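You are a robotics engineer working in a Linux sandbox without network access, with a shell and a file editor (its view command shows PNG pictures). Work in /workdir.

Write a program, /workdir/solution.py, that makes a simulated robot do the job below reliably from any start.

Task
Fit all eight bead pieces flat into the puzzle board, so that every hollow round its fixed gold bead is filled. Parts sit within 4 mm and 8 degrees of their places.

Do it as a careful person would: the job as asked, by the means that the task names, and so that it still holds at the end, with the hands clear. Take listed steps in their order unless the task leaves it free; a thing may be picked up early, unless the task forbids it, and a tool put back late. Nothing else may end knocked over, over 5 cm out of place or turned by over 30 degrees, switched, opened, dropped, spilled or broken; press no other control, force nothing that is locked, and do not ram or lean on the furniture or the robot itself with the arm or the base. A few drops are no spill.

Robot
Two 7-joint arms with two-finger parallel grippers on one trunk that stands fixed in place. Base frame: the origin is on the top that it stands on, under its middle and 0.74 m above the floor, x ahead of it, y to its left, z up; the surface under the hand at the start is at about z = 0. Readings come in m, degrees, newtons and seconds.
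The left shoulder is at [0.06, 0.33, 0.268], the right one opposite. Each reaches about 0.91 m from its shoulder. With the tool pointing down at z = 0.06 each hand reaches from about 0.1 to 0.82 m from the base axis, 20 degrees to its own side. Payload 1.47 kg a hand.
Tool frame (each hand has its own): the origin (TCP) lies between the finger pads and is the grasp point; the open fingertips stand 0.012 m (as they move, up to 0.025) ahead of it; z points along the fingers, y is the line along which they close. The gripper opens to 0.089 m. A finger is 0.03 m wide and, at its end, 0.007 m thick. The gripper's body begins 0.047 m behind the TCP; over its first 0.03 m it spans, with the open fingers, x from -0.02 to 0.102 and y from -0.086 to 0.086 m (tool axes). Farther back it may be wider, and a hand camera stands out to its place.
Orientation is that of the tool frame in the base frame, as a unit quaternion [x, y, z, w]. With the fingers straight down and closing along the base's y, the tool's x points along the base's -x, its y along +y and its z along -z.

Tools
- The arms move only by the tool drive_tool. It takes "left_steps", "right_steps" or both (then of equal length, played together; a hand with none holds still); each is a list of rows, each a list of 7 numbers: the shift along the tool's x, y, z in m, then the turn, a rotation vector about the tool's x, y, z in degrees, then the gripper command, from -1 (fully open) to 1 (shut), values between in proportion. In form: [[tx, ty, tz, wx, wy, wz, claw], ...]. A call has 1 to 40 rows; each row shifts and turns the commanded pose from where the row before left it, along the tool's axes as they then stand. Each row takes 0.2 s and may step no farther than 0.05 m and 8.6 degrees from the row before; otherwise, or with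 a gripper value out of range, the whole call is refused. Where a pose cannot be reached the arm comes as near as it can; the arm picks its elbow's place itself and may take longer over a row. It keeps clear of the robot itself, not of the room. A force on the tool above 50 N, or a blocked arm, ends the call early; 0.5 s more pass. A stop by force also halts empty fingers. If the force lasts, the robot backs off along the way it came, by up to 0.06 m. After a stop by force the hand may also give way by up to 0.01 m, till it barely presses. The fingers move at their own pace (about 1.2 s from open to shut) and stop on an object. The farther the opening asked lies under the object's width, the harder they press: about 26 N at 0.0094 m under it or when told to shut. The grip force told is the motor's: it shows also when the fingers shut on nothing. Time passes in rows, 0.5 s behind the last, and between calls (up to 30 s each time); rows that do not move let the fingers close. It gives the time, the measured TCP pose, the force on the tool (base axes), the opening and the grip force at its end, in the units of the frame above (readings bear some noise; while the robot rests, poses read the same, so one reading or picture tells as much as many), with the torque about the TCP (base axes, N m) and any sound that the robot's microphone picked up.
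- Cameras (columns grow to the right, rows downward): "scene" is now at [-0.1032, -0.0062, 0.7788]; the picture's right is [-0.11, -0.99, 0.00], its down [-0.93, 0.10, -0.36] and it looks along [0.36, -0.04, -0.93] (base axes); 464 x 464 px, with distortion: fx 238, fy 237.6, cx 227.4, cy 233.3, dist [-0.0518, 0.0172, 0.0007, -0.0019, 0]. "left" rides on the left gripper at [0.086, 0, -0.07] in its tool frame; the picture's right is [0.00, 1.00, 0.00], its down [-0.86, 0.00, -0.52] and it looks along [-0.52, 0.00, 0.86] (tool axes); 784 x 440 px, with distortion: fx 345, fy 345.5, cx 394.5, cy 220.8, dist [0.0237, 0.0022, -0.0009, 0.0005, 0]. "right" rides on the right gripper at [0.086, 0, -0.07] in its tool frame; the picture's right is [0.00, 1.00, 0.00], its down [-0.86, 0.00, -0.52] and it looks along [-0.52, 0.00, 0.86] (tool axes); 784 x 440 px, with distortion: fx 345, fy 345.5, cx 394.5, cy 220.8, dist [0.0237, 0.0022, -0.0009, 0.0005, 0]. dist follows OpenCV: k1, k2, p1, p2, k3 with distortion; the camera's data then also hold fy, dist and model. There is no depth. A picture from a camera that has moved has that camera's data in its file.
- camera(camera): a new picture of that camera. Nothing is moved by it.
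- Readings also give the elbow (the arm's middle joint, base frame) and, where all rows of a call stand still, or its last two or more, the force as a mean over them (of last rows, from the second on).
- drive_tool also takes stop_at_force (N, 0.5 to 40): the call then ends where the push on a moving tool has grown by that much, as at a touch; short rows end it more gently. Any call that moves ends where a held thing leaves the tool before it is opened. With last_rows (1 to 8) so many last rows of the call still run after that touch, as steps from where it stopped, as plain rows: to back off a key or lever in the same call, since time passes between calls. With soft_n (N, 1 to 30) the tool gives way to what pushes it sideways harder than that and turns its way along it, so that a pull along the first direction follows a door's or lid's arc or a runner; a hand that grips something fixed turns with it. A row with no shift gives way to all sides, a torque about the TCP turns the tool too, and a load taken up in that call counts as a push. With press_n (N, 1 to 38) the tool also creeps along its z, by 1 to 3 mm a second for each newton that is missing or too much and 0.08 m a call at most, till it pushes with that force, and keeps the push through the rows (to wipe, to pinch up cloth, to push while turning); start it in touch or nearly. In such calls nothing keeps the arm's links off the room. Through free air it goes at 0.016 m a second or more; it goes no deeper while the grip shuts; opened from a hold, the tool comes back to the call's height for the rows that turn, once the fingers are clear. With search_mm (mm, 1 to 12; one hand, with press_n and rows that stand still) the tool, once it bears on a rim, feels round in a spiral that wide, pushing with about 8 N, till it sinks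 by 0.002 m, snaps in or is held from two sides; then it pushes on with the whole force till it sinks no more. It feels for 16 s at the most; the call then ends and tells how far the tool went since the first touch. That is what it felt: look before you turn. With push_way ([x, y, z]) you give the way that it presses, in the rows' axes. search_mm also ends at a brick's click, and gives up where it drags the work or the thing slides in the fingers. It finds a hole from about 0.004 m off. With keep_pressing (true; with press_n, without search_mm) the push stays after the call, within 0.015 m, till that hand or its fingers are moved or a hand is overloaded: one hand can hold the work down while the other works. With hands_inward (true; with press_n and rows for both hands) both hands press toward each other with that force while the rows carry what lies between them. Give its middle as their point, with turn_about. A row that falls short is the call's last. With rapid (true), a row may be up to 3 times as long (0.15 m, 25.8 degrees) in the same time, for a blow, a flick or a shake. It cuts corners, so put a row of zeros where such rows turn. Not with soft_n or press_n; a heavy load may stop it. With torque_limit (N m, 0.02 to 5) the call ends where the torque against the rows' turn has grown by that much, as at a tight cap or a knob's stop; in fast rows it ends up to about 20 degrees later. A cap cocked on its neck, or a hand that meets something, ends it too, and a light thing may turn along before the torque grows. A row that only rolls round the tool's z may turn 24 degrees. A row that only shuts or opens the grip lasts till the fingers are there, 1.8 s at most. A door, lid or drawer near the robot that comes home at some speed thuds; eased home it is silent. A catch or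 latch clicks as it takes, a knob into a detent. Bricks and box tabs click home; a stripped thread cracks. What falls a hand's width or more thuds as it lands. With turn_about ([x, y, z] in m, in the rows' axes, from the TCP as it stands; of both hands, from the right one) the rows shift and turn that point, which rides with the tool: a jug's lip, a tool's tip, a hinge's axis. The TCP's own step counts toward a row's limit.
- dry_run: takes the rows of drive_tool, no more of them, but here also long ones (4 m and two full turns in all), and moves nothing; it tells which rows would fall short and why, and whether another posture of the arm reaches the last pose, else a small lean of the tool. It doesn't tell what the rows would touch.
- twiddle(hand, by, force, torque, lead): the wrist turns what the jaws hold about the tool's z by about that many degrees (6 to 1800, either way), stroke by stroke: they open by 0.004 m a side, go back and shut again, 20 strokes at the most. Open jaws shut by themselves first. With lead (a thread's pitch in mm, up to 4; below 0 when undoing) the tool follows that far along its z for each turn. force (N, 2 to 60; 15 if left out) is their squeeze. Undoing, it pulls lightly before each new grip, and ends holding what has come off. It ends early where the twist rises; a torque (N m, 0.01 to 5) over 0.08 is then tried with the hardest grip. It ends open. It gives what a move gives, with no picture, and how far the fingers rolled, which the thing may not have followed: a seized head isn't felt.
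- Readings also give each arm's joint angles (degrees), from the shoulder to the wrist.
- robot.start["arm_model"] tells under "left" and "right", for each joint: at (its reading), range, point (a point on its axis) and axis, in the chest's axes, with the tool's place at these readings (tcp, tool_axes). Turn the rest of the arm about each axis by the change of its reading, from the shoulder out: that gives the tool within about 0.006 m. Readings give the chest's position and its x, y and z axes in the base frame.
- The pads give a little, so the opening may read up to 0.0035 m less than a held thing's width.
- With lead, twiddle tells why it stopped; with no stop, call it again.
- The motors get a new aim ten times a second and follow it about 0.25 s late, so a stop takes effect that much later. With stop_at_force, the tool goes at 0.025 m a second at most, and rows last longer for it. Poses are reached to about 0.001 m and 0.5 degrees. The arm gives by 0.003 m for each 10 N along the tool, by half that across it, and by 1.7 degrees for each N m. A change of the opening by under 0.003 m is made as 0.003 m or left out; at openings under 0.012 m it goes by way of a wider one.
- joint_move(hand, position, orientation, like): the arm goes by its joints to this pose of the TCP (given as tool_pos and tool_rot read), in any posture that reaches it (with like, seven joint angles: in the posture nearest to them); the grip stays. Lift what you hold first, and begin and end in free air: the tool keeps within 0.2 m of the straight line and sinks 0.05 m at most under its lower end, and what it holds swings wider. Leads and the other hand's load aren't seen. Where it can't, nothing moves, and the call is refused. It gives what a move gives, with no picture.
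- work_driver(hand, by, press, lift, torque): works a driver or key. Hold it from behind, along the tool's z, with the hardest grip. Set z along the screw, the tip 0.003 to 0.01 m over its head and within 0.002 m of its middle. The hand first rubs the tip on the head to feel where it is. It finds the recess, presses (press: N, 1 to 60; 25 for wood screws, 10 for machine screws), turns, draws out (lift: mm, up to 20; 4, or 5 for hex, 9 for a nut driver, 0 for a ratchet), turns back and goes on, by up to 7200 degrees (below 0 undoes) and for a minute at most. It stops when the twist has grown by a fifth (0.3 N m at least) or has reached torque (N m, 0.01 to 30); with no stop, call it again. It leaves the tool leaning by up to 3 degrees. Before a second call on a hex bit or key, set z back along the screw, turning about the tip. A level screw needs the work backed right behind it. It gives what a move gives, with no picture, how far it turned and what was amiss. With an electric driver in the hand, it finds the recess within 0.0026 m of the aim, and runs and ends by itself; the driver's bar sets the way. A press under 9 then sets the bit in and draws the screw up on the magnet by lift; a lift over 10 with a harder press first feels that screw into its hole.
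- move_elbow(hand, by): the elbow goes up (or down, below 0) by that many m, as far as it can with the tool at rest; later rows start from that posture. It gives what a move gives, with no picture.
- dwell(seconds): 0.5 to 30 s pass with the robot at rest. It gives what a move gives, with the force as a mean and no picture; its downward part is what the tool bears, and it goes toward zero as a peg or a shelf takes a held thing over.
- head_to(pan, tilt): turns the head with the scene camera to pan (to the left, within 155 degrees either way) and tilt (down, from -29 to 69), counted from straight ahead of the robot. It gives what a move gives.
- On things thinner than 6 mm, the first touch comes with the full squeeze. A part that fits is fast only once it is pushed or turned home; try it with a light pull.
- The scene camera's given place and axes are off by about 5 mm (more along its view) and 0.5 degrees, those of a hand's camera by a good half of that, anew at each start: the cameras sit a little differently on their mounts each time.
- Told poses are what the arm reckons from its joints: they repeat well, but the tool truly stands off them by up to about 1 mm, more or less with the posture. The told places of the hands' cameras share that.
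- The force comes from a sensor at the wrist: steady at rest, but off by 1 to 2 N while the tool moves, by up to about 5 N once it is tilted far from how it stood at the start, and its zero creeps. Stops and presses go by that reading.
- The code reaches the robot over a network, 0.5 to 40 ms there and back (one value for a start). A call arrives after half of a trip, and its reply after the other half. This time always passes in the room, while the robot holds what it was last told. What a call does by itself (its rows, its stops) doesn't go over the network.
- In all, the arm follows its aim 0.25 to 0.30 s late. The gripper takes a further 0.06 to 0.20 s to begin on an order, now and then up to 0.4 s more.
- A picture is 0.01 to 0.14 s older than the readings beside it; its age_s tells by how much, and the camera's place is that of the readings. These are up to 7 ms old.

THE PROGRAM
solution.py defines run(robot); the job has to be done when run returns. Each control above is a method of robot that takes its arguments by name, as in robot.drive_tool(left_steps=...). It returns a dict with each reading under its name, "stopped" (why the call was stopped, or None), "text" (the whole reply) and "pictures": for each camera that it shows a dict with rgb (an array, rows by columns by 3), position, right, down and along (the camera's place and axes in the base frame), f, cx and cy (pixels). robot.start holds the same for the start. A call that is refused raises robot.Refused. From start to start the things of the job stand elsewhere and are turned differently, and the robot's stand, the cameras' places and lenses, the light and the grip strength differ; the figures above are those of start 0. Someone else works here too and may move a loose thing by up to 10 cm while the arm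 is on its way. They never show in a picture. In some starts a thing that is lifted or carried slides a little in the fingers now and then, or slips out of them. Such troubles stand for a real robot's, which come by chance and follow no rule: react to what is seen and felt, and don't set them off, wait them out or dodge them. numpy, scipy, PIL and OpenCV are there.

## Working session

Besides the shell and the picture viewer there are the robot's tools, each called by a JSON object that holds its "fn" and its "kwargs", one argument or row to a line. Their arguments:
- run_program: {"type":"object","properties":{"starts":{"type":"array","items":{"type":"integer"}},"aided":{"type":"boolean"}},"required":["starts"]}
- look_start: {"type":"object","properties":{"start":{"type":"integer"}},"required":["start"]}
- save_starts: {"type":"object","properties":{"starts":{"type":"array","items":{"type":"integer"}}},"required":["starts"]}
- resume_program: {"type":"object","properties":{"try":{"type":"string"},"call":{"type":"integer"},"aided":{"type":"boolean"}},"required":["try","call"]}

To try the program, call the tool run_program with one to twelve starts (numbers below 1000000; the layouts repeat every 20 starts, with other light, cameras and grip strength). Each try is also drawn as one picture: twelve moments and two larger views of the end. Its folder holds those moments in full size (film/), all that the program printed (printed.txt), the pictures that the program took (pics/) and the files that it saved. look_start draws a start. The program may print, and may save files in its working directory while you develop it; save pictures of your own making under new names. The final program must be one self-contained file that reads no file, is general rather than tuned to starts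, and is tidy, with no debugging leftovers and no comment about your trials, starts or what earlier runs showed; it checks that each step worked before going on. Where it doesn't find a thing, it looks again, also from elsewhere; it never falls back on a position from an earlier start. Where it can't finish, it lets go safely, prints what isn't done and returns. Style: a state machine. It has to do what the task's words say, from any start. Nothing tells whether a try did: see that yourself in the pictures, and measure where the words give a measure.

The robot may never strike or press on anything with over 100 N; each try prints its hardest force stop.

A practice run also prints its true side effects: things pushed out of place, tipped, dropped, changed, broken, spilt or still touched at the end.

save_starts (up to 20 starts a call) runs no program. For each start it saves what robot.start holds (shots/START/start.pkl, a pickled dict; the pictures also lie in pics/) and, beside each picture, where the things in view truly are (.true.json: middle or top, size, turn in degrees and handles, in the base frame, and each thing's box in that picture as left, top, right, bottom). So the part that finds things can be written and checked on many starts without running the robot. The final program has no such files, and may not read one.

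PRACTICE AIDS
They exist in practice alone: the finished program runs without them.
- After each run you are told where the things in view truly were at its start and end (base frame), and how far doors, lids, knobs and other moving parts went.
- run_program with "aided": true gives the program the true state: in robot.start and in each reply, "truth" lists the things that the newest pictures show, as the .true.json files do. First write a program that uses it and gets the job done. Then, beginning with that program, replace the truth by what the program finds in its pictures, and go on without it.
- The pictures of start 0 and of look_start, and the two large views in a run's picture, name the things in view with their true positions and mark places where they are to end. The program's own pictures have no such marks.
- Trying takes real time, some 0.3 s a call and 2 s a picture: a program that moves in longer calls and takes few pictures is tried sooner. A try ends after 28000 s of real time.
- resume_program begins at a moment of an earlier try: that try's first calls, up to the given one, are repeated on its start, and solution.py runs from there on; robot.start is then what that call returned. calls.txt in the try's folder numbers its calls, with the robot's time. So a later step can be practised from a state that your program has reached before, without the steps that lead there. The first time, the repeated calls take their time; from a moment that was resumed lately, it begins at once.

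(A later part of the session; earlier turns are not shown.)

View /workdir/viz/a.png

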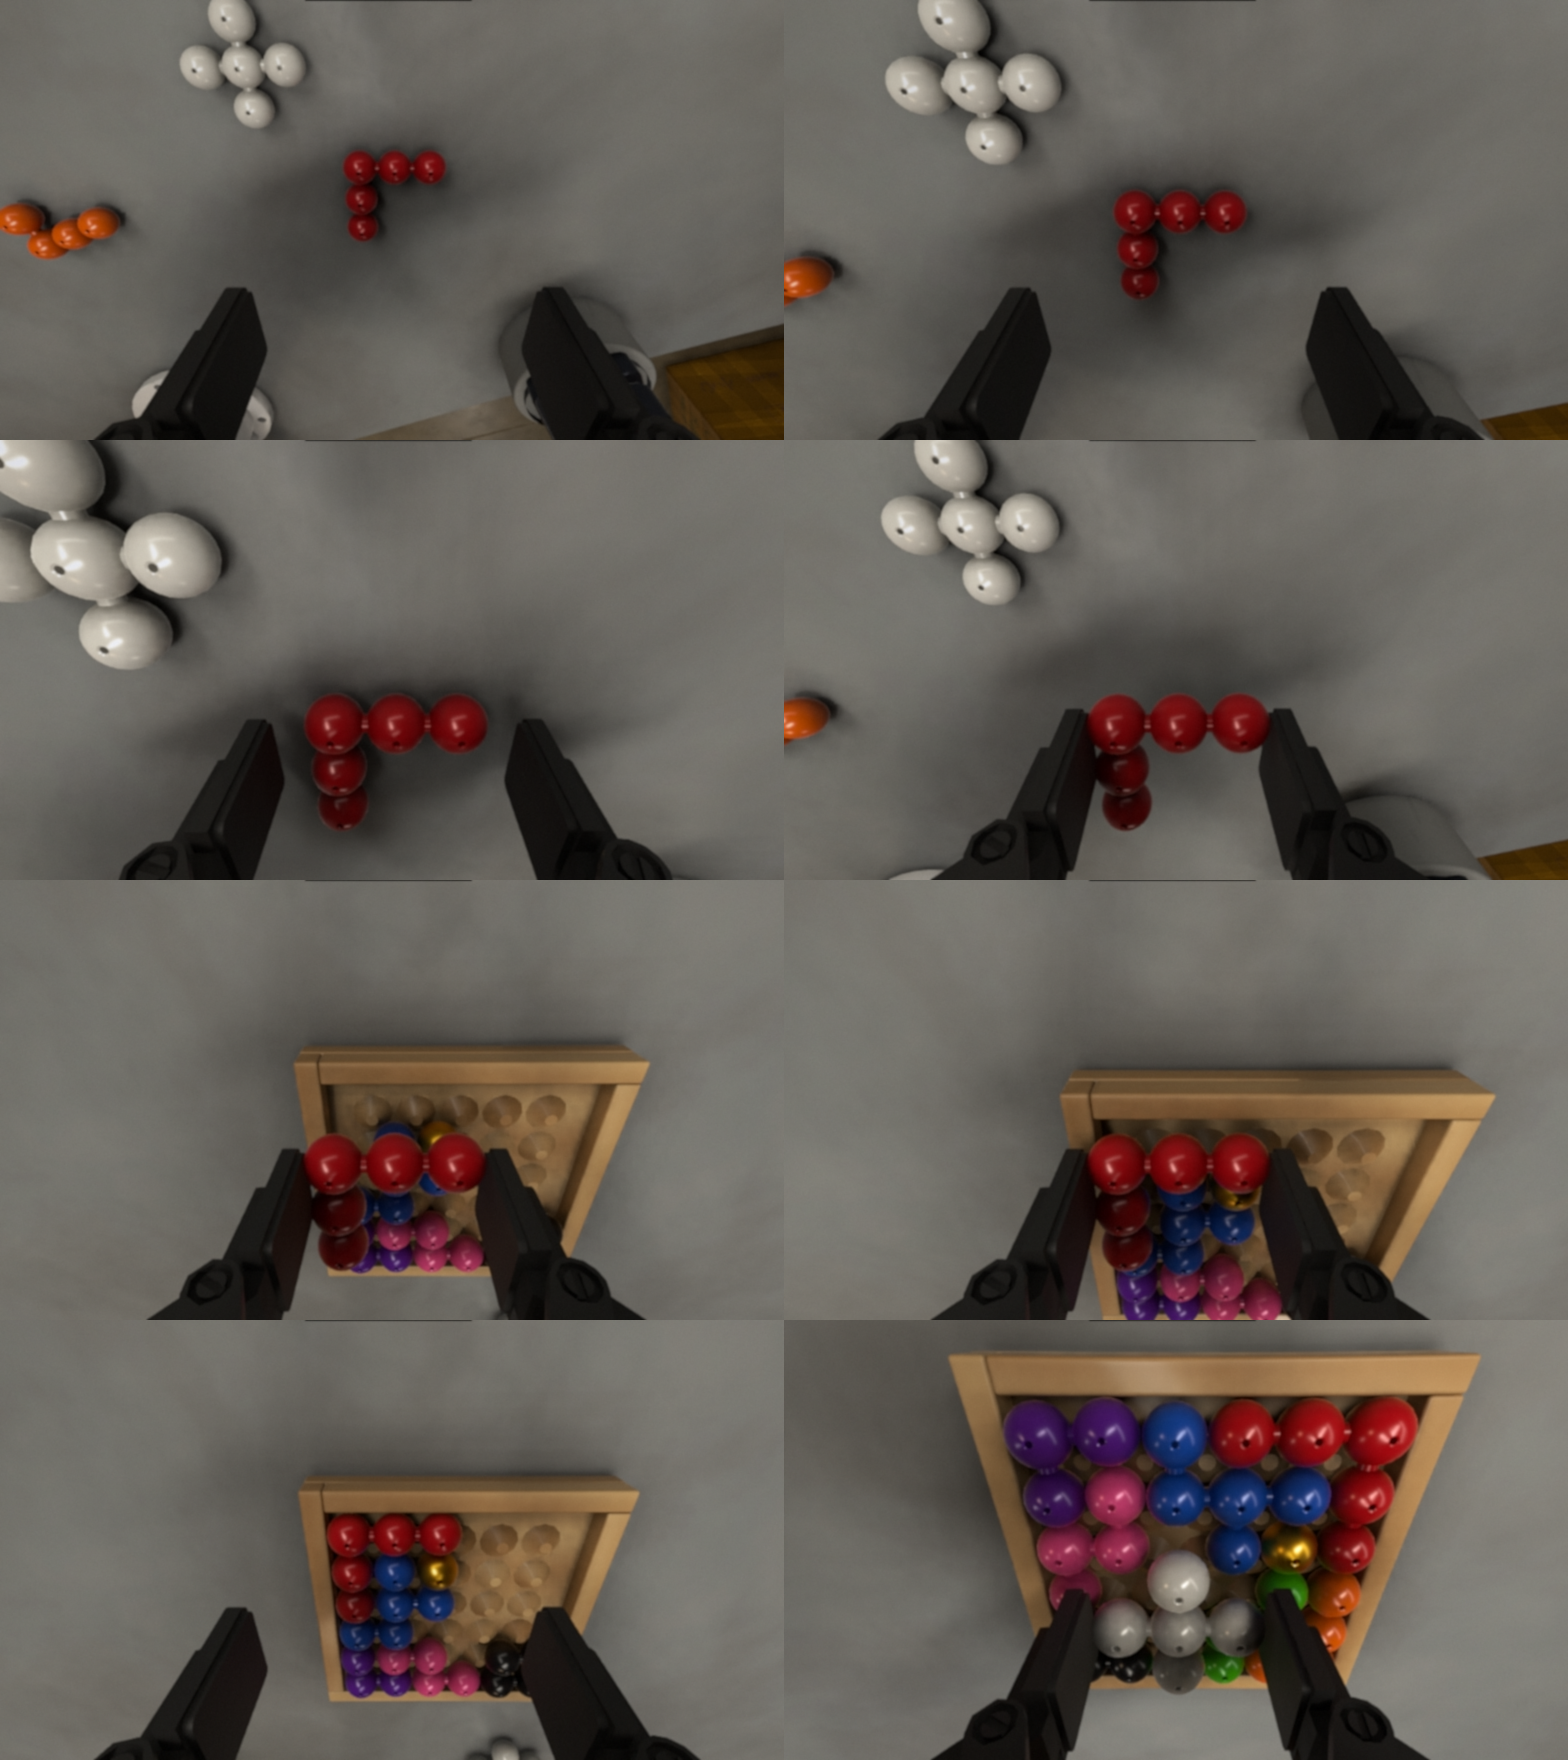

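{"fn": "run_program", "kwargs": {
  "starts": [101,104,106,109,119,107,116,118],
  "aided": true
}}

```text
start 101: the program ran to its end; ended at 178 s after 176 calls; force stops 0; side effects: none; picture: runs/010_start101/film.png
truly, at the start (base frame, m): puzzle board middle [0.226, -0.022, 0.015], turned -125.0 degrees; bead puzzle piece middle [0.393, 0.132, 0.01], turned 26.0 degrees; bead puzzle piece middle [0.378, -0.2, 0.01], turned -21.0 degrees; bead puzzle piece middle [0.441, 0.336, 0.01], turned -100.0 degrees; bead puzzle piece middle [0.477, -0.008, 0.01], turned 73.0 degrees; bead puzzle piece middle [0.259, -0.19, 0.01], turned -2.0 degrees; bead puzzle piece middle [0.219, 0.173, 0.01], turned -73.0 degrees; bead puzzle piece middle [0.311, 0.259, 0.01], turned -159.0 degrees; bead puzzle piece middle [0.542, -0.205, 0.01], turned -176.0 degrees
truly, at the end (base frame, m): puzzle board middle [0.226, -0.022, 0.015], turned -126.0 degrees; bead puzzle piece middle [0.269, -0.015, 0.02], turned -125.0 degrees; bead puzzle piece middle [0.242, -0.071, 0.02], turned -126.0 degrees; bead puzzle piece middle [0.253, -0.003, 0.02], turned -125.0 degrees; bead puzzle piece middle [0.217, -0.053, 0.02], turned -126.0 degrees; bead puzzle piece middle [0.212, -0.025, 0.02], turned 54.0 degrees; bead puzzle piece middle [0.217, 0.035, 0.02], turned -125.0 degrees; bead puzzle piece middle [0.199, 0.01, 0.02], turned 54.0 degrees; bead puzzle piece middle [0.169, -0.031, 0.02], turned 143.0 degrees
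black right w 40.5 flaw 0.0 travel True dry True 9.1
  gap 0.0403 0.0403 27.7 True [0.543, -0.205, 0.06] -176.0 0 None
  drop expected 0.0055 got 0.0050 [-1.0, -1.2, 3.4]
  seated err [1.1 0.1 0. ] -2 0 [([0.226, -0.022, 0.015], -125.0)]
blue left w 61.0 flaw 0.5 travel True dry True 32.7
  gap 0.0607 0.0607 27.3 True [0.441, 0.335, 0.06] -100.0 0 None
  drop expected 0.0000 got 0.0001 [0.3, -0.3, -0.2]
  seated err [ 1.  -1.3  0. ] 0 0 [([0.226, -0.022, 0.015], -126.0)]
purple right w 40.5 flaw 0.5 travel True dry True 57.9
  gap 0.0403 0.0403 27.1 True [0.218, 0.172, 0.06] -73.0 1 None
  drop expected 0.0055 got 0.0049 [0.1, -0.2, 0.4]
  seated err [ 1.  -0.1  0. ] 1 0 [([0.226, -0.022, 0.015], -126.0)]
pink right w 40.5 flaw 0.5 travel True dry True 75.8
  gap 0.0403 0.0403 27.0 True [0.311, 0.259, 0.06] -159.0 0 None
  drop expected 0.0055 got 0.0050 [0.2, 0.0, 0.0]
  seated err [1.7 0.1 0. ] -1 0 [([0.226, -0.022, 0.015], -126.0)]
red right w 61.0 flaw 0.5 travel True dry True 96.7
  gap 0.0607 0.0607 26.9 True [0.392, 0.131, 0.06] 26.0 0 None
  drop expected 0.0055 got 0.0052 [-0.1, 0.6, 0.0]
  seated err [ 0.2 -0.6  0. ] 0 0 [([0.226, -0.022, 0.015], -126.0)]
orange right w 20.0 flaw 0.0 travel True dry True 117.5
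  gap 0.0200 0.0200 26.9 True [0.379, -0.201, 0.061] -21.0 1 None
  drop expected 0.0055 got 0.0051 [-0.1, 0.2, 0.2]
  seated err [-0.1 -0.3  0. ] -1 0 [([0.226, -0.022, 0.015], -126.0)]
green right w 40.5 flaw 0.5 travel True dry True 137.3
  gap 0.0403 0.0403 27.6 True [0.477, -0.008, 0.06] 73.0 0 None
  drop expected 0.0055 got 0.0048 [-0.2, 0.0, 0.4]
  seated err [0.2 0.1 0. ] 0 0 [([0.226, -0.022, 0.015], -126.0)]
white right w 61.0 flaw 1.0 travel True dry True 157.8
  gap 0.0607 0.0607 27.3 True [0.258, -0.19, 0.06] -3.0 0 None
  drop expected 0.0135 got 0.0124 [0.0, 0.2, -0.2]
  seated err [ 0.3 -0.5  0. ] -1 0 [([0.226, -0.022, 0.015], -126.0)]

start 104: the program ran to its end; ended at 168 s after 174 calls; force stops 0; side effects: none; picture: runs/010_start104/film.png
truly, at the start (base frame, m): puzzle board middle [0.537, 0.049, 0.015], turned 109.0 degrees; bead puzzle piece middle [0.315, 0.02, 0.01], turned 28.0 degrees; bead puzzle piece middle [0.464, -0.174, 0.01], turned 77.0 degrees; bead puzzle piece middle [0.32, 0.235, 0.01], turned -174.0 degrees; bead puzzle piece middle [0.371, -0.195, 0.01], turned -151.0 degrees; bead puzzle piece middle [0.259, -0.096, 0.01], turned 38.0 degrees; bead puzzle piece middle [0.59, 0.269, 0.01], turned 109.0 degrees; bead puzzle piece middle [0.315, 0.14, 0.01], turned 9.0 degrees; bead puzzle piece middle [0.558, -0.236, 0.01], turned -20.0 degrees
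truly, at the end (base frame, m): puzzle board middle [0.537, 0.049, 0.015], turned 109.0 degrees; bead puzzle piece middle [0.518, 0.01, 0.02], turned 109.0 degrees; bead puzzle piece middle [0.488, 0.065, 0.02], turned 109.0 degrees; bead puzzle piece middle [0.537, 0.017, 0.02], turned 109.0 degrees; bead puzzle piece middle [0.517, 0.075, 0.02], turned 108.0 degrees; bead puzzle piece middle [0.543, 0.062, 0.02], turned 108.0 degrees; bead puzzle piece middle [0.589, 0.024, 0.02], turned 109.0 degrees; bead puzzle piece middle [0.579, 0.053, 0.02], turned -71.0 degrees; bead puzzle piece middle [0.563, 0.101, 0.02], turned 108.0 degrees
black right w 40.5 flaw 0.0 travel True dry True 11.5
  gap 0.0403 0.0403 27.5 True [0.557, -0.235, 0.061] -20.0 1 None
  drop expected 0.0055 got 0.0055 [-0.1, -0.2, 1.0]
  seated err [-0.4 -0.1  0. ] 0 0 [([0.537, 0.049, 0.015], 109.0)]
blue right w 61.0 flaw 0.5 travel True dry True 30.9
  gap 0.0608 0.0608 27.2 True [0.319, 0.235, 0.06] -175.0 1 None
  drop expected 0.0000 got 0.0009 [-0.5, 0.2, 0.5]
  seated err [-0.3 -0.7  0. ] -1 0 [([0.537, 0.049, 0.015], 109.0)]
purple left w 40.5 flaw 0.5 travel True dry True 53.5
  gap 0.0403 0.0403 26.8 True [0.591, 0.268, 0.061] 109.0 0 None
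  drop expected 0.0055 got 0.0047 [-0.3, 0.1, 0.7]
  seated err [-0.1  0.4  0. ] 0 0 [([0.537, 0.049, 0.015], 109.0)]
pink left w 40.5 flaw 0.5 travel True dry True 72.3
  gap 0.0403 0.0403 27.0 True [0.315, 0.139, 0.06] 10.0 1 None
  drop expected 0.0055 got 0.0045 [0.2, 0.3, 0.6]
  seated err [-0.1  0.3  0. ] 1 0 [([0.537, 0.049, 0.015], 109.0)]
red left w 61.0 flaw 0.5 travel True dry True 91.3
  gap 0.0608 0.0608 27.7 True [0.316, 0.02, 0.06] 28.0 0 None
  drop expected 0.0055 got 0.0045 [0.1, 0.4, 0.6]
  seated err [0.1 1.1 0. ] 0 0 [([0.537, 0.049, 0.015], 109.0)]
orange left w 20.0 flaw 0.0 travel True dry True 110.9
  gap 0.0202 0.0202 27.4 True [0.463, -0.174, 0.061] 77.0 0 None
  drop expected 0.0055 got 0.0045 [-0.5, 0.1, 0.9]
  seated err [-0.2  0.3  0. ] 0 0 [([0.537, 0.049, 0.015], 109.0)]
green left w 40.5 flaw 0.5 travel True dry True 129.1
  gap 0.0403 0.0403 27.4 True [0.371, -0.194, 0.059] -152.0 1 None
  drop expected 0.0055 got 0.0044 [-0.2, 0.3, 0.3]
  seated err [0.7 0.4 0. ] -1 0 [([0.537, 0.049, 0.015], 109.0)]
white left w 61.0 flaw 1.0 travel True dry True 148.8
  gap 0.0608 0.0608 27.3 True [0.26, -0.095, 0.059] 38.0 0 None
  drop expected 0.0135 got 0.0120 [-0.2, 0.1, 0.4]
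  seated err [-0.4 -0.   0. ] -1 0 [([0.537, 0.049, 0.015], 109.0)]

start 106: the program ran to its end; ended at 192 s after 177 calls; force stops 0; side effects: none; picture: runs/010_start106/film.png
truly, at the start (base frame, m): puzzle board middle [0.468, 0.096, 0.015], turned -149.0 degrees; bead puzzle piece middle [0.188, -0.168, 0.01], turned 159.0 degrees; bead puzzle piece middle [0.164, 0.157, 0.01], turned 117.0 degrees; bead puzzle piece middle [0.287, -0.129, 0.01], turned 157.0 degrees; bead puzzle piece middle [0.307, 0.053, 0.01], turned 80.0 degrees; bead puzzle piece middle [0.269, 0.147, 0.01], turned 57.0 degrees; bead puzzle piece middle [0.404, -0.175, 0.01], turned -55.0 degrees; bead puzzle piece middle [0.491, -0.053, 0.01], turned -25.0 degrees; bead puzzle piece middle [0.195, 0.011, 0.01], turned 84.0 degrees; stock jar middle [0.698, -0.35, 0.055], turned 130.0 degrees; stock box middle [0.695, 0.586, 0.075], turned -92.0 degrees
truly, at the end (base frame, m): puzzle board middle [0.468, 0.096, 0.015], turned -149.0 degrees; bead puzzle piece middle [0.51, 0.085, 0.02], turned -149.0 degrees; bead puzzle piece middle [0.462, 0.046, 0.02], turned -149.0 degrees; bead puzzle piece middle [0.5, 0.103, 0.02], turned -149.0 degrees; bead puzzle piece middle [0.446, 0.072, 0.02], turned -149.0 degrees; bead puzzle piece middle [0.454, 0.1, 0.02], turned -148.0 degrees; bead puzzle piece middle [0.481, 0.152, 0.02], turned -149.0 degrees; bead puzzle piece middle [0.455, 0.136, 0.02], turned -149.0 degrees; bead puzzle piece middle [0.411, 0.11, 0.02], turned -59.0 degrees
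black left w 40.5 flaw 0.0 travel True dry True 10.9
  gap 0.0404 0.0404 28.3 True [0.195, 0.011, 0.06] 84.0 1 None
  drop expected 0.0055 got 0.0053 [0.0, -0.2, 0.4]
  seated err [ 0.3 -1.   0. ] 2 0 [([0.468, 0.096, 0.015], -149.0)]
blue left w 61.0 flaw 0.5 travel True dry True 32.8
  gap 0.0607 0.0607 27.1 True [0.287, -0.129, 0.061] 156.0 0 None
  drop expected 0.0000 got 0.0009 [-0.1, -0.4, 0.5]
  seated err [ 0.4 -0.   0. ] -1 0 [([0.468, 0.096, 0.015], -149.0)]
purple left w 40.5 flaw 0.5 travel True dry True 50.9
  gap 0.0404 0.0404 27.3 True [0.403, -0.175, 0.059] -55.0 0 None
  drop expected 0.0055 got 0.0049 [-0.3, -0.3, 0.4]
  seated err [-1.  -0.3  0. ] 0 0 [([0.468, 0.096, 0.015], -149.0)]
pink left w 40.5 flaw 0.5 travel True dry True 70.7
  gap 0.0404 0.0404 26.8 True [0.49, -0.053, 0.062] -25.0 0 None
  drop expected 0.0055 got 0.0050 [-0.3, -0.4, 0.6]
  seated err [-0.7 -0.4  0. ] 1 0 [([0.468, 0.096, 0.015], -149.0)]
red left w 61.0 flaw 0.5 travel True dry True 99.4
  gap 0.0607 0.0607 27.3 True [0.187, -0.168, 0.059] 158.0 0 None
  drop expected 0.0055 got 0.0051 [-0.4, -0.3, 0.8]
  seated err [-0.2 -0.5  0. ] 0 0 [([0.468, 0.096, 0.015], -149.0)]
orange right w 20.0 flaw 0.0 travel True dry True 127.2
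  gap 0.0199 0.0199 27.7 True [0.164, 0.158, 0.061] 117.0 0 None
  drop expected 0.0055 got 0.0048 [-0.2, 0.4, 0.3]
  seated err [-0.8  1.   0. ] 0 0 [([0.468, 0.096, 0.015], -149.0)]
green right w 40.5 flaw 0.5 travel True dry True 145.9
  gap 0.0404 0.0404 27.8 True [0.308, 0.053, 0.06] 79.0 1 None
  drop expected 0.0055 got 0.0047 [-0.7, -0.3, -0.1]
  seated err [-1.  -0.4  0. ] -1 0 [([0.468, 0.096, 0.015], -149.0)]
white right w 61.0 flaw 1.0 travel True dry True 167.7
  gap 0.0607 0.0607 27.1 True [0.268, 0.148, 0.06] 57.0 0 None
  drop expected 0.0135 got 0.0118 [-0.3, -0.6, 0.4]
  seated err [0.1 0.5 0. ] 1 0 [([0.468, 0.096, 0.015], -149.0)]

start 109: the program ran to its end; ended at 185 s after 177 calls; force stops 0; side effects: none; picture: runs/010_start109/film.png
truly, at the start (base frame, m): puzzle board middle [0.246, 0.006, 0.015], turned -16.0 degrees; bead puzzle piece middle [0.395, -0.171, 0.01], turned -172.0 degrees; bead puzzle piece middle [0.258, 0.203, 0.01], turned 77.0 degrees; bead puzzle piece middle [0.178, -0.155, 0.01], turned 171.0 degrees; bead puzzle piece middle [0.408, -0.059, 0.01], turned 156.0 degrees; bead puzzle piece middle [0.436, 0.162, 0.01], turned -50.0 degrees; bead puzzle piece middle [0.497, 0.067, 0.01], turned -81.0 degrees; bead puzzle piece middle [0.31, -0.156, 0.01], turned -48.0 degrees; bead puzzle piece middle [0.322, 0.302, 0.01], turned -49.0 degrees
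truly, at the end (base frame, m): puzzle board middle [0.245, 0.006, 0.015], turned -16.0 degrees; bead puzzle piece middle [0.224, 0.045, 0.02], turned -16.0 degrees; bead puzzle piece middle [0.286, 0.037, 0.02], turned -16.0 degrees; bead puzzle piece middle [0.218, 0.025, 0.02], turned -16.0 degrees; bead puzzle piece middle [0.278, 0.008, 0.02], turned -16.0 degrees; bead puzzle piece middle [0.252, -0.006, 0.02], turned -15.0 degrees; bead puzzle piece middle [0.195, -0.022, 0.02], turned -15.0 degrees; bead puzzle piece middle [0.224, -0.031, 0.02], turned -16.0 degrees; bead puzzle piece middle [0.273, -0.045, 0.02], turned -16.0 degrees
black left w 40.5 flaw 0.0 travel True dry True 9.4
  gap 0.0403 0.0403 28.0 True [0.321, 0.302, 0.06] -50.0 1 None
  drop expected 0.0055 got 0.0047 [0.1, 0.2, 0.6]
  seated err [-0.1 -0.3  0. ] 0 0 [([0.246, 0.006, 0.015], -16.0)]
blue left w 61.0 flaw 0.5 travel True dry True 35.0
  gap 0.0611 0.0611 27.3 True [0.179, -0.155, 0.059] 172.0 0 None
  drop expected 0.0000 got 0.0010 [0.3, 0.2, 0.4]
  seated err [-1.3  0.7  0. ] 0 0 [([0.245, 0.006, 0.015], -16.0)]
purple left w 40.5 flaw 0.5 travel True dry True 58.5
  gap 0.0403 0.0403 27.2 True [0.497, 0.066, 0.06] -81.0 0 None
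  drop expected 0.0055 got 0.0049 [-0.2, -0.2, 0.6]
  seated err [-0.3  0.1  0. ] 0 0 [([0.245, 0.006, 0.015], -16.0)]
pink left w 40.5 flaw 0.5 travel True dry True 77.5
  gap 0.0403 0.0403 27.8 True [0.31, -0.155, 0.061] -48.0 0 None
  drop expected 0.0055 got 0.0049 [0.2, 0.1, 0.1]
  seated err [0.2 0.6 0. ] 0 0 [([0.245, 0.006, 0.015], -16.0)]
red left w 61.0 flaw 0.5 travel True dry True 94.9
  gap 0.0608 0.0608 27.3 True [0.394, -0.171, 0.06] -172.0 0 None
  drop expected 0.0055 got 0.0048 [-0.1, -0.6, 0.6]
  seated err [-0.9  1.   0. ] 0 0 [([0.245, 0.006, 0.015], -16.0)]
orange right w 20.0 flaw 0.0 travel True dry True 122.2
  gap 0.0201 0.0201 27.5 True [0.258, 0.203, 0.06] 77.0 1 None
  drop expected 0.0055 got 0.0046 [-0.1, -0.1, 0.3]
  seated err [-0.8 -0.   0. ] -1 0 [([0.245, 0.006, 0.015], -16.0)]
green left w 40.5 flaw 0.5 travel True dry True 144.6
  gap 0.0403 0.0403 28.0 True [0.407, -0.059, 0.061] 156.0 0 None
  drop expected 0.0055 got 0.0050 [-0.4, 0.0, 0.4]
  seated err [-0.4 -0.4  0. ] 0 0 [([0.245, 0.006, 0.015], -16.0)]
white left w 61.0 flaw 1.0 travel True dry True 166.7
  gap 0.0608 0.0608 27.3 True [0.436, 0.162, 0.059] -50.0 0 None
  drop expected 0.0135 got 0.0123 [-1.0, 0.2, 0.7]
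  seated err [-1.   0.7  0. ] 1 0 [([0.245, 0.006, 0.015], -16.0)]

start 119: the program ran to its end; ended at 172 s after 175 calls; force stops 0; side effects: none; picture: runs/010_start119/film.png
truly, at the start (base frame, m): puzzle board middle [0.36, -0.009, 0.015], turned 93.0 degrees; bead puzzle piece middle [0.431, 0.144, 0.01], turned 54.0 degrees; bead puzzle piece middle [0.546, -0.279, 0.01], turned -146.0 degrees; bead puzzle piece middle [0.462, 0.379, 0.01], turned 33.0 degrees; bead puzzle piece middle [0.197, 0.043, 0.01], turned 162.0 degrees; bead puzzle piece middle [0.393, -0.19, 0.01], turned 125.0 degrees; bead puzzle piece middle [0.321, 0.215, 0.01], turned 32.0 degrees; bead puzzle piece middle [0.171, 0.131, 0.01], turned 10.0 degrees; bead puzzle piece middle [0.533, -0.018, 0.01], turned 66.0 degrees
truly, at the end (base frame, m): puzzle board middle [0.36, -0.009, 0.015], turned 93.0 degrees; bead puzzle piece middle [0.331, -0.041, 0.02], turned 93.0 degrees; bead puzzle piece middle [0.318, 0.019, 0.02], turned 93.0 degrees; bead puzzle piece middle [0.351, -0.04, 0.02], turned 94.0 degrees; bead puzzle piece middle [0.348, 0.021, 0.02], turned 93.0 degrees; bead puzzle piece middle [0.369, 0.002, 0.02], turned 94.0 degrees; bead puzzle piece middle [0.403, -0.048, 0.02], turned 94.0 degrees; bead puzzle piece middle [0.402, -0.018, 0.02], turned -87.0 degrees; bead puzzle piece middle [0.399, 0.034, 0.02], turned 91.0 degrees
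black left w 40.5 flaw 0.0 travel True dry True 9.1
  gap 0.0404 0.0404 22.1 True [0.534, -0.017, 0.059] 66.0 0 None
  drop expected 0.0055 got 0.0044 [0.1, -0.2, 0.8]
  seated err [-0.8 -0.1  0. ] 0 0 [([0.36, -0.009, 0.015], 93.0)]
blue left w 40.5 flaw 0.5 travel True dry True 27.8
  gap 0.0404 0.0404 21.3 True [0.462, 0.38, 0.061] 33.0 0 None
  drop expected 0.0000 got 0.0012 [0.3, -0.2, 0.0]
  seated err [-0.4  0.3  0. ] 1 0 [([0.36, -0.009, 0.015], 93.0)]
purple left w 40.5 flaw 0.5 travel True dry True 48.1
  gap 0.0404 0.0404 21.7 True [0.321, 0.215, 0.06] 31.0 0 None
  drop expected 0.0055 got 0.0046 [-0.2, -0.1, 0.8]
  seated err [-0.  -0.1  0. ] 1 0 [([0.36, -0.009, 0.015], 93.0)]
pink right w 40.5 flaw 0.5 travel True dry True 72.0
  gap 0.0404 0.0404 22.2 True [0.171, 0.131, 0.06] 11.0 0 None
  drop expected 0.0055 got 0.0045 [0.8, 0.1, 0.3]
  seated err [-0.5 -0.9  0. ] 0 0 [([0.36, -0.009, 0.015], 93.0)]
red right w 61.0 flaw 0.5 travel True dry True 92.3
  gap 0.0608 0.0608 21.6 True [0.431, 0.144, 0.06] 54.0 0 None
  drop expected 0.0055 got 0.0049 [0.2, -0.3, 0.5]
  seated err [-0.1  0.5  0. ] -1 0 [([0.36, -0.009, 0.015], 93.0)]
orange right w 20.0 flaw 0.0 travel True dry True 111.5
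  gap 0.0200 0.0200 22.4 True [0.546, -0.279, 0.06] -146.0 1 None
  drop expected 0.0055 got 0.0046 [0.1, -0.1, 0.3]
  seated err [ 0.6 -0.6  0. ] 0 0 [([0.36, -0.009, 0.015], 93.0)]
green right w 40.5 flaw 0.5 travel True dry True 133.3
  gap 0.0404 0.0404 21.7 True [0.198, 0.043, 0.062] 162.0 0 None
  drop expected 0.0055 got 0.0047 [0.5, -0.4, 0.8]
  seated err [ 0.8 -0.2  0. ] 0 0 [([0.36, -0.009, 0.015], 93.0)]
white right w 61.0 flaw 1.0 travel True dry True 151.3
  gap 0.0608 0.0608 21.7 True [0.392, -0.191, 0.059] 125.0 0 None
  drop expected 0.0135 got 0.0122 [0.9, -0.2, 0.0]
  seated err [-0.7  0.2  0. ] 1 0 [([0.36, -0.009, 0.015], 93.0)]

start 107: the program ran to its end; ended at 4 s after 3 calls; force stops 0; side effects: none; picture: runs/010_start107/film.png
truly, at the start (base frame, m): puzzle board middle [0.273, 0.134, 0.015], turned -66.0 degrees; bead puzzle piece middle [0.167, -0.202, 0.01], turned 150.0 degrees; bead puzzle piece middle [0.435, 0.207, 0.01], turned -1.0 degrees; bead puzzle piece middle [0.301, -0.117, 0.01], turned -68.0 degrees; bead puzzle piece middle [0.459, 0.043, 0.01], turned -147.0 degrees; bead puzzle piece middle [0.594, 0.177, 0.01], turned 28.0 degrees; bead puzzle piece middle [0.506, -0.179, 0.01], turned -128.0 degrees; bead puzzle piece middle [0.328, -0.252, 0.01], turned 118.0 degrees; stock box middle [0.695, 0.536, 0.075], turned -92.0 degrees
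truly, at the end (base frame, m): puzzle board middle [0.273, 0.134, 0.015], turned -66.0 degrees; bead puzzle piece middle [0.167, -0.202, 0.01], turned 150.0 degrees; bead puzzle piece middle [0.435, 0.207, 0.01], turned -1.0 degrees; bead puzzle piece middle [0.301, -0.117, 0.01], turned -68.0 degrees; bead puzzle piece middle [0.459, 0.043, 0.01], turned -147.0 degrees; bead puzzle piece middle [0.594, 0.177, 0.01], turned 28.0 degrees; bead puzzle piece middle [0.506, -0.179, 0.01], turned -128.0 degrees; bead puzzle piece middle [0.328, -0.252, 0.01], turned 118.0 degrees
only 7

start 116: the program ran to its end; ended at 188 s after 181 calls; force stops 0; side effects: none; picture: runs/010_start116/film.png
truly, at the start (base frame, m): puzzle board middle [0.399, 0.099, 0.015], turned 75.0 degrees; bead puzzle piece middle [0.431, -0.217, 0.01], turned 84.0 degrees; bead puzzle piece middle [0.544, 0.284, 0.01], turned 99.0 degrees; bead puzzle piece middle [0.116, -0.211, 0.01], turned 170.0 degrees; bead puzzle piece middle [0.157, 0.002, 0.01], turned -155.0 degrees; bead puzzle piece middle [0.169, 0.212, 0.01], turned -160.0 degrees; bead puzzle piece middle [0.341, -0.045, 0.01], turned 24.0 degrees; bead puzzle piece middle [0.183, -0.114, 0.01], turned 51.0 degrees; bead puzzle piece middle [0.261, 0.11, 0.01], turned 129.0 degrees; stock box middle [0.695, 0.536, 0.075], turned -92.0 degrees; stock box middle [0.695, 0.54, 0.025], turned -85.0 degrees
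truly, at the end (base frame, m): puzzle board middle [0.399, 0.099, 0.015], turned 75.0 degrees; bead puzzle piece middle [0.361, 0.077, 0.02], turned 75.0 degrees; bead puzzle piece middle [0.368, 0.139, 0.02], turned 75.0 degrees; bead puzzle piece middle [0.381, 0.072, 0.02], turned 74.0 degrees; bead puzzle piece middle [0.397, 0.131, 0.02], turned 75.0 degrees; bead puzzle piece middle [0.412, 0.107, 0.02], turned 166.0 degrees; bead puzzle piece middle [0.428, 0.049, 0.02], turned 75.0 degrees; bead puzzle piece middle [0.437, 0.078, 0.02], turned -105.0 degrees; bead puzzle piece middle [0.45, 0.128, 0.02], turned 75.0 degrees
black left w 40.5 flaw 0.0 travel True dry True 8.6
  gap 0.0405 0.0405 25.7 True [0.261, 0.11, 0.059] 129.0 0 None
  drop expected 0.0055 got 0.0051 [0.0, -0.1, 0.1]
  seated err [0.8 0.  0. ] 0 0 [([0.399, 0.099, 0.015], 75.0)]
blue left w 34.5 flaw 1.0 travel True dry True 37.0
  gap 0.0343 0.0343 25.3 True [0.115, -0.211, 0.061] 170.0 0 None
  drop expected 0.0055 got 0.0048 [0.4, -0.3, 0.2]
  seated err [ 0.8 -0.   0. ] -1 0 [([0.399, 0.099, 0.015], 75.0)]
purple left w 40.5 flaw 0.5 travel True dry True 55.2
  gap 0.0405 0.0405 25.9 True [0.341, -0.045, 0.06] 24.0 1 None
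  drop expected 0.0055 got 0.0051 [0.2, 0.0, 0.2]
  seated err [0.1 1.3 0. ] 1 0 [([0.399, 0.099, 0.015], 75.0)]
pink left w 40.5 flaw 0.5 travel True dry True 72.9
  gap 0.0405 0.0405 25.1 True [0.182, -0.114, 0.061] 51.0 0 None
  drop expected 0.0055 got 0.0051 [0.1, -0.2, -0.3]
  seated err [0.  0.5 0. ] 0 0 [([0.399, 0.099, 0.015], 75.0)]
red left w 61.0 flaw 0.5 travel True dry True 94.7
  gap 0.0607 0.0607 25.7 True [0.43, -0.216, 0.059] 84.0 0 None
  drop expected 0.0055 got 0.0067 [0.3, 0.6, -0.3]
  seated err [0.7 0.7 0. ] 0 0 [([0.399, 0.099, 0.015], 75.0)]
orange left w 20.0 flaw 0.0 travel True dry True 113.2
  gap 0.0200 0.0200 26.1 True [0.543, 0.284, 0.061] 99.0 1 None
  drop expected 0.0055 got 0.0048 [0.5, -0.1, -0.1]
  seated err [ 0.5 -0.4  0. ] 1 0 [([0.399, 0.099, 0.015], 75.0)]
green left w 40.5 flaw 0.5 travel True dry True 133.5
  gap 0.0405 0.0405 25.6 True [0.157, 0.003, 0.061] -155.0 1 None
  drop expected 0.0135 got 0.0120 [0.4, -0.2, -0.4]
  seated err [-0.1 -0.4  0. ] 0 0 [([0.399, 0.099, 0.015], 75.0)]
white right w 61.0 flaw 1.0 travel True dry True 164.4
  gap 0.0607 0.0607 25.6 True [0.17, 0.211, 0.061] -160.0 0 None
  drop expected 0.0135 got 0.0121 [0.1, 0.2, -0.1]
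  seated err [0.4 0.8 0. ] 1 0 [([0.399, 0.099, 0.015], 75.0)]

start 118: the program ran to its end; ended at 155 s after 154 calls; force stops 0; side effects: none; picture: runs/010_start118/film.png
truly, at the start (base frame, m): puzzle board middle [0.315, 0.034, 0.015], turned 153.0 degrees; bead puzzle piece middle [0.113, 0.214, 0.01], turned 60.0 degrees; bead puzzle piece middle [0.297, -0.218, 0.01], turned -115.0 degrees; bead puzzle piece middle [0.537, 0.175, 0.01], turned -145.0 degrees; bead puzzle piece middle [0.471, -0.124, 0.01], turned 153.0 degrees; bead puzzle piece middle [0.515, -0.259, 0.01], turned -22.0 degrees; bead puzzle piece middle [0.407, 0.199, 0.01], turned -154.0 degrees; bead puzzle piece middle [0.288, 0.359, 0.01], turned -163.0 degrees; bead puzzle piece middle [0.527, 0.084, 0.01], turned 55.0 degrees
truly, at the end (base frame, m): puzzle board middle [0.315, 0.034, 0.015], turned 153.0 degrees; bead puzzle piece middle [0.329, -0.007, 0.02], turned 154.0 degrees; bead puzzle piece middle [0.269, 0.011, 0.02], turned 153.0 degrees; bead puzzle piece middle [0.338, 0.011, 0.02], turned 153.0 degrees; bead puzzle piece middle [0.283, 0.04, 0.02], turned 153.0 degrees; bead puzzle piece middle [0.31, 0.048, 0.02], turned 152.0 degrees; bead puzzle piece middle [0.369, 0.053, 0.02], turned 155.0 degrees; bead puzzle piece middle [0.288, 0.359, 0.01], turned -163.0 degrees; bead puzzle piece middle [0.297, 0.089, 0.02], turned 152.0 degrees
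black left w 40.5 flaw 0.0 travel True dry True 8.1
  gap 0.0403 0.0403 27.7 True [0.527, 0.084, 0.06] 55.0 1 None
  drop expected 0.0055 got 0.0048 [0.3, -0.5, 0.3]
  seated err [ 0.9 -0.1  0. ] 0 0 [([0.315, 0.034, 0.015], 153.0)]
blue left w 61.0 flaw 0.5 travel True dry True 27.5
  gap 0.0611 0.0611 26.8 True [0.537, 0.175, 0.059] -144.0 1 None
  drop expected 0.0000 got 0.0007 [-7.1, 5.6, 23.5]
  seated err [0.2 0.1 0. ] 1 0 [([0.315, 0.034, 0.015], 153.0)]
purple left w 40.5 flaw 0.5 travel True dry True 46.8
  gap 0.0403 0.0403 28.0 True [0.406, 0.2, 0.06] -154.0 0 None
  drop expected 0.0055 got 0.0047 [0.2, 0.1, 0.2]
  seated err [-0.2  1.2  0. ] 2 0 [([0.315, 0.034, 0.015], 153.0)]
pink no move
red right w 20.0 flaw 0.0 travel True dry True 72.8
  gap 0.0199 0.0199 27.6 True [0.112, 0.213, 0.061] 60.0 1 None
  drop expected 0.0135 got 0.0121 [-0.5, -0.1, 0.3]
  seated err [-0.2  0.4  0. ] 1 0 [([0.315, 0.034, 0.015], 153.0)]
orange right w 20.0 flaw 0.0 travel True dry True 90.7
  gap 0.0199 0.0199 27.7 True [0.297, -0.218, 0.06] -115.0 4 None
  drop expected 0.0055 got 0.0048 [-1.0, -0.7, 0.9]
  seated err [ 0.  -0.4  0. ] 0 0 [([0.315, 0.034, 0.015], 153.0)]
green right w 40.5 flaw 0.5 travel True dry True 110.7
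  gap 0.0403 0.0403 27.6 True [0.472, -0.123, 0.06] 153.0 0 None
  drop expected 0.0055 got 0.0047 [-0.7, -0.7, 0.9]
  seated err [0.1 1.2 0. ] 0 0 [([0.315, 0.034, 0.015], 153.0)]
white right w 61.0 flaw 1.0 travel True dry True 130.0
  gap 0.0609 0.0609 27.5 True [0.515, -0.259, 0.06] -22.0 1 None
  drop expected 0.0135 got 0.0132 [-0.8, -0.4, 0.4]
  seated err [-0.5  0.2  0. ] -1 0 [([0.315, 0.034, 0.015], 153.0)]
```

```bash
cd /workdir; cat > dev/data.py <<'EOF'
import pickle,glob,numpy as np,cv2
def logs(pat='runs/0[01][09]_start*/log.pkl'):
    for f in sorted(glob.glob(pat)):
        yield f.split('/')[1], pickle.load(open(f,'rb'))
EOF
python -c "
import sys; sys.path.insert(0,'dev')
from data import *
A=[];B=[]
for n,L in logs():
    print(n,len(L))
    A.append(cv2.resize(L[0]['pic']['rgb'],(464,464)))
    if len(L)>10:
        l=[l for l in L if l['tag']=='over'][-1]; B.append(l['pic']['rgb'])
cv2.imwrite('viz/a.png',np.vstack([np.hstack(A[i:i+3]) for i in (0,3,6)])[...,::-1])
cv2.imwrite('viz/b.png',np.vstack([np.hstack(B[i:i+2]) for i in (0,2,4,6)])[...,::-1])
"
```

```text
009_start8 66
010_start101 66
010_start104 66
010_start106 66
010_start107 1
010_start109 66
010_start116 66
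010_start118 58
010_start119 66
```

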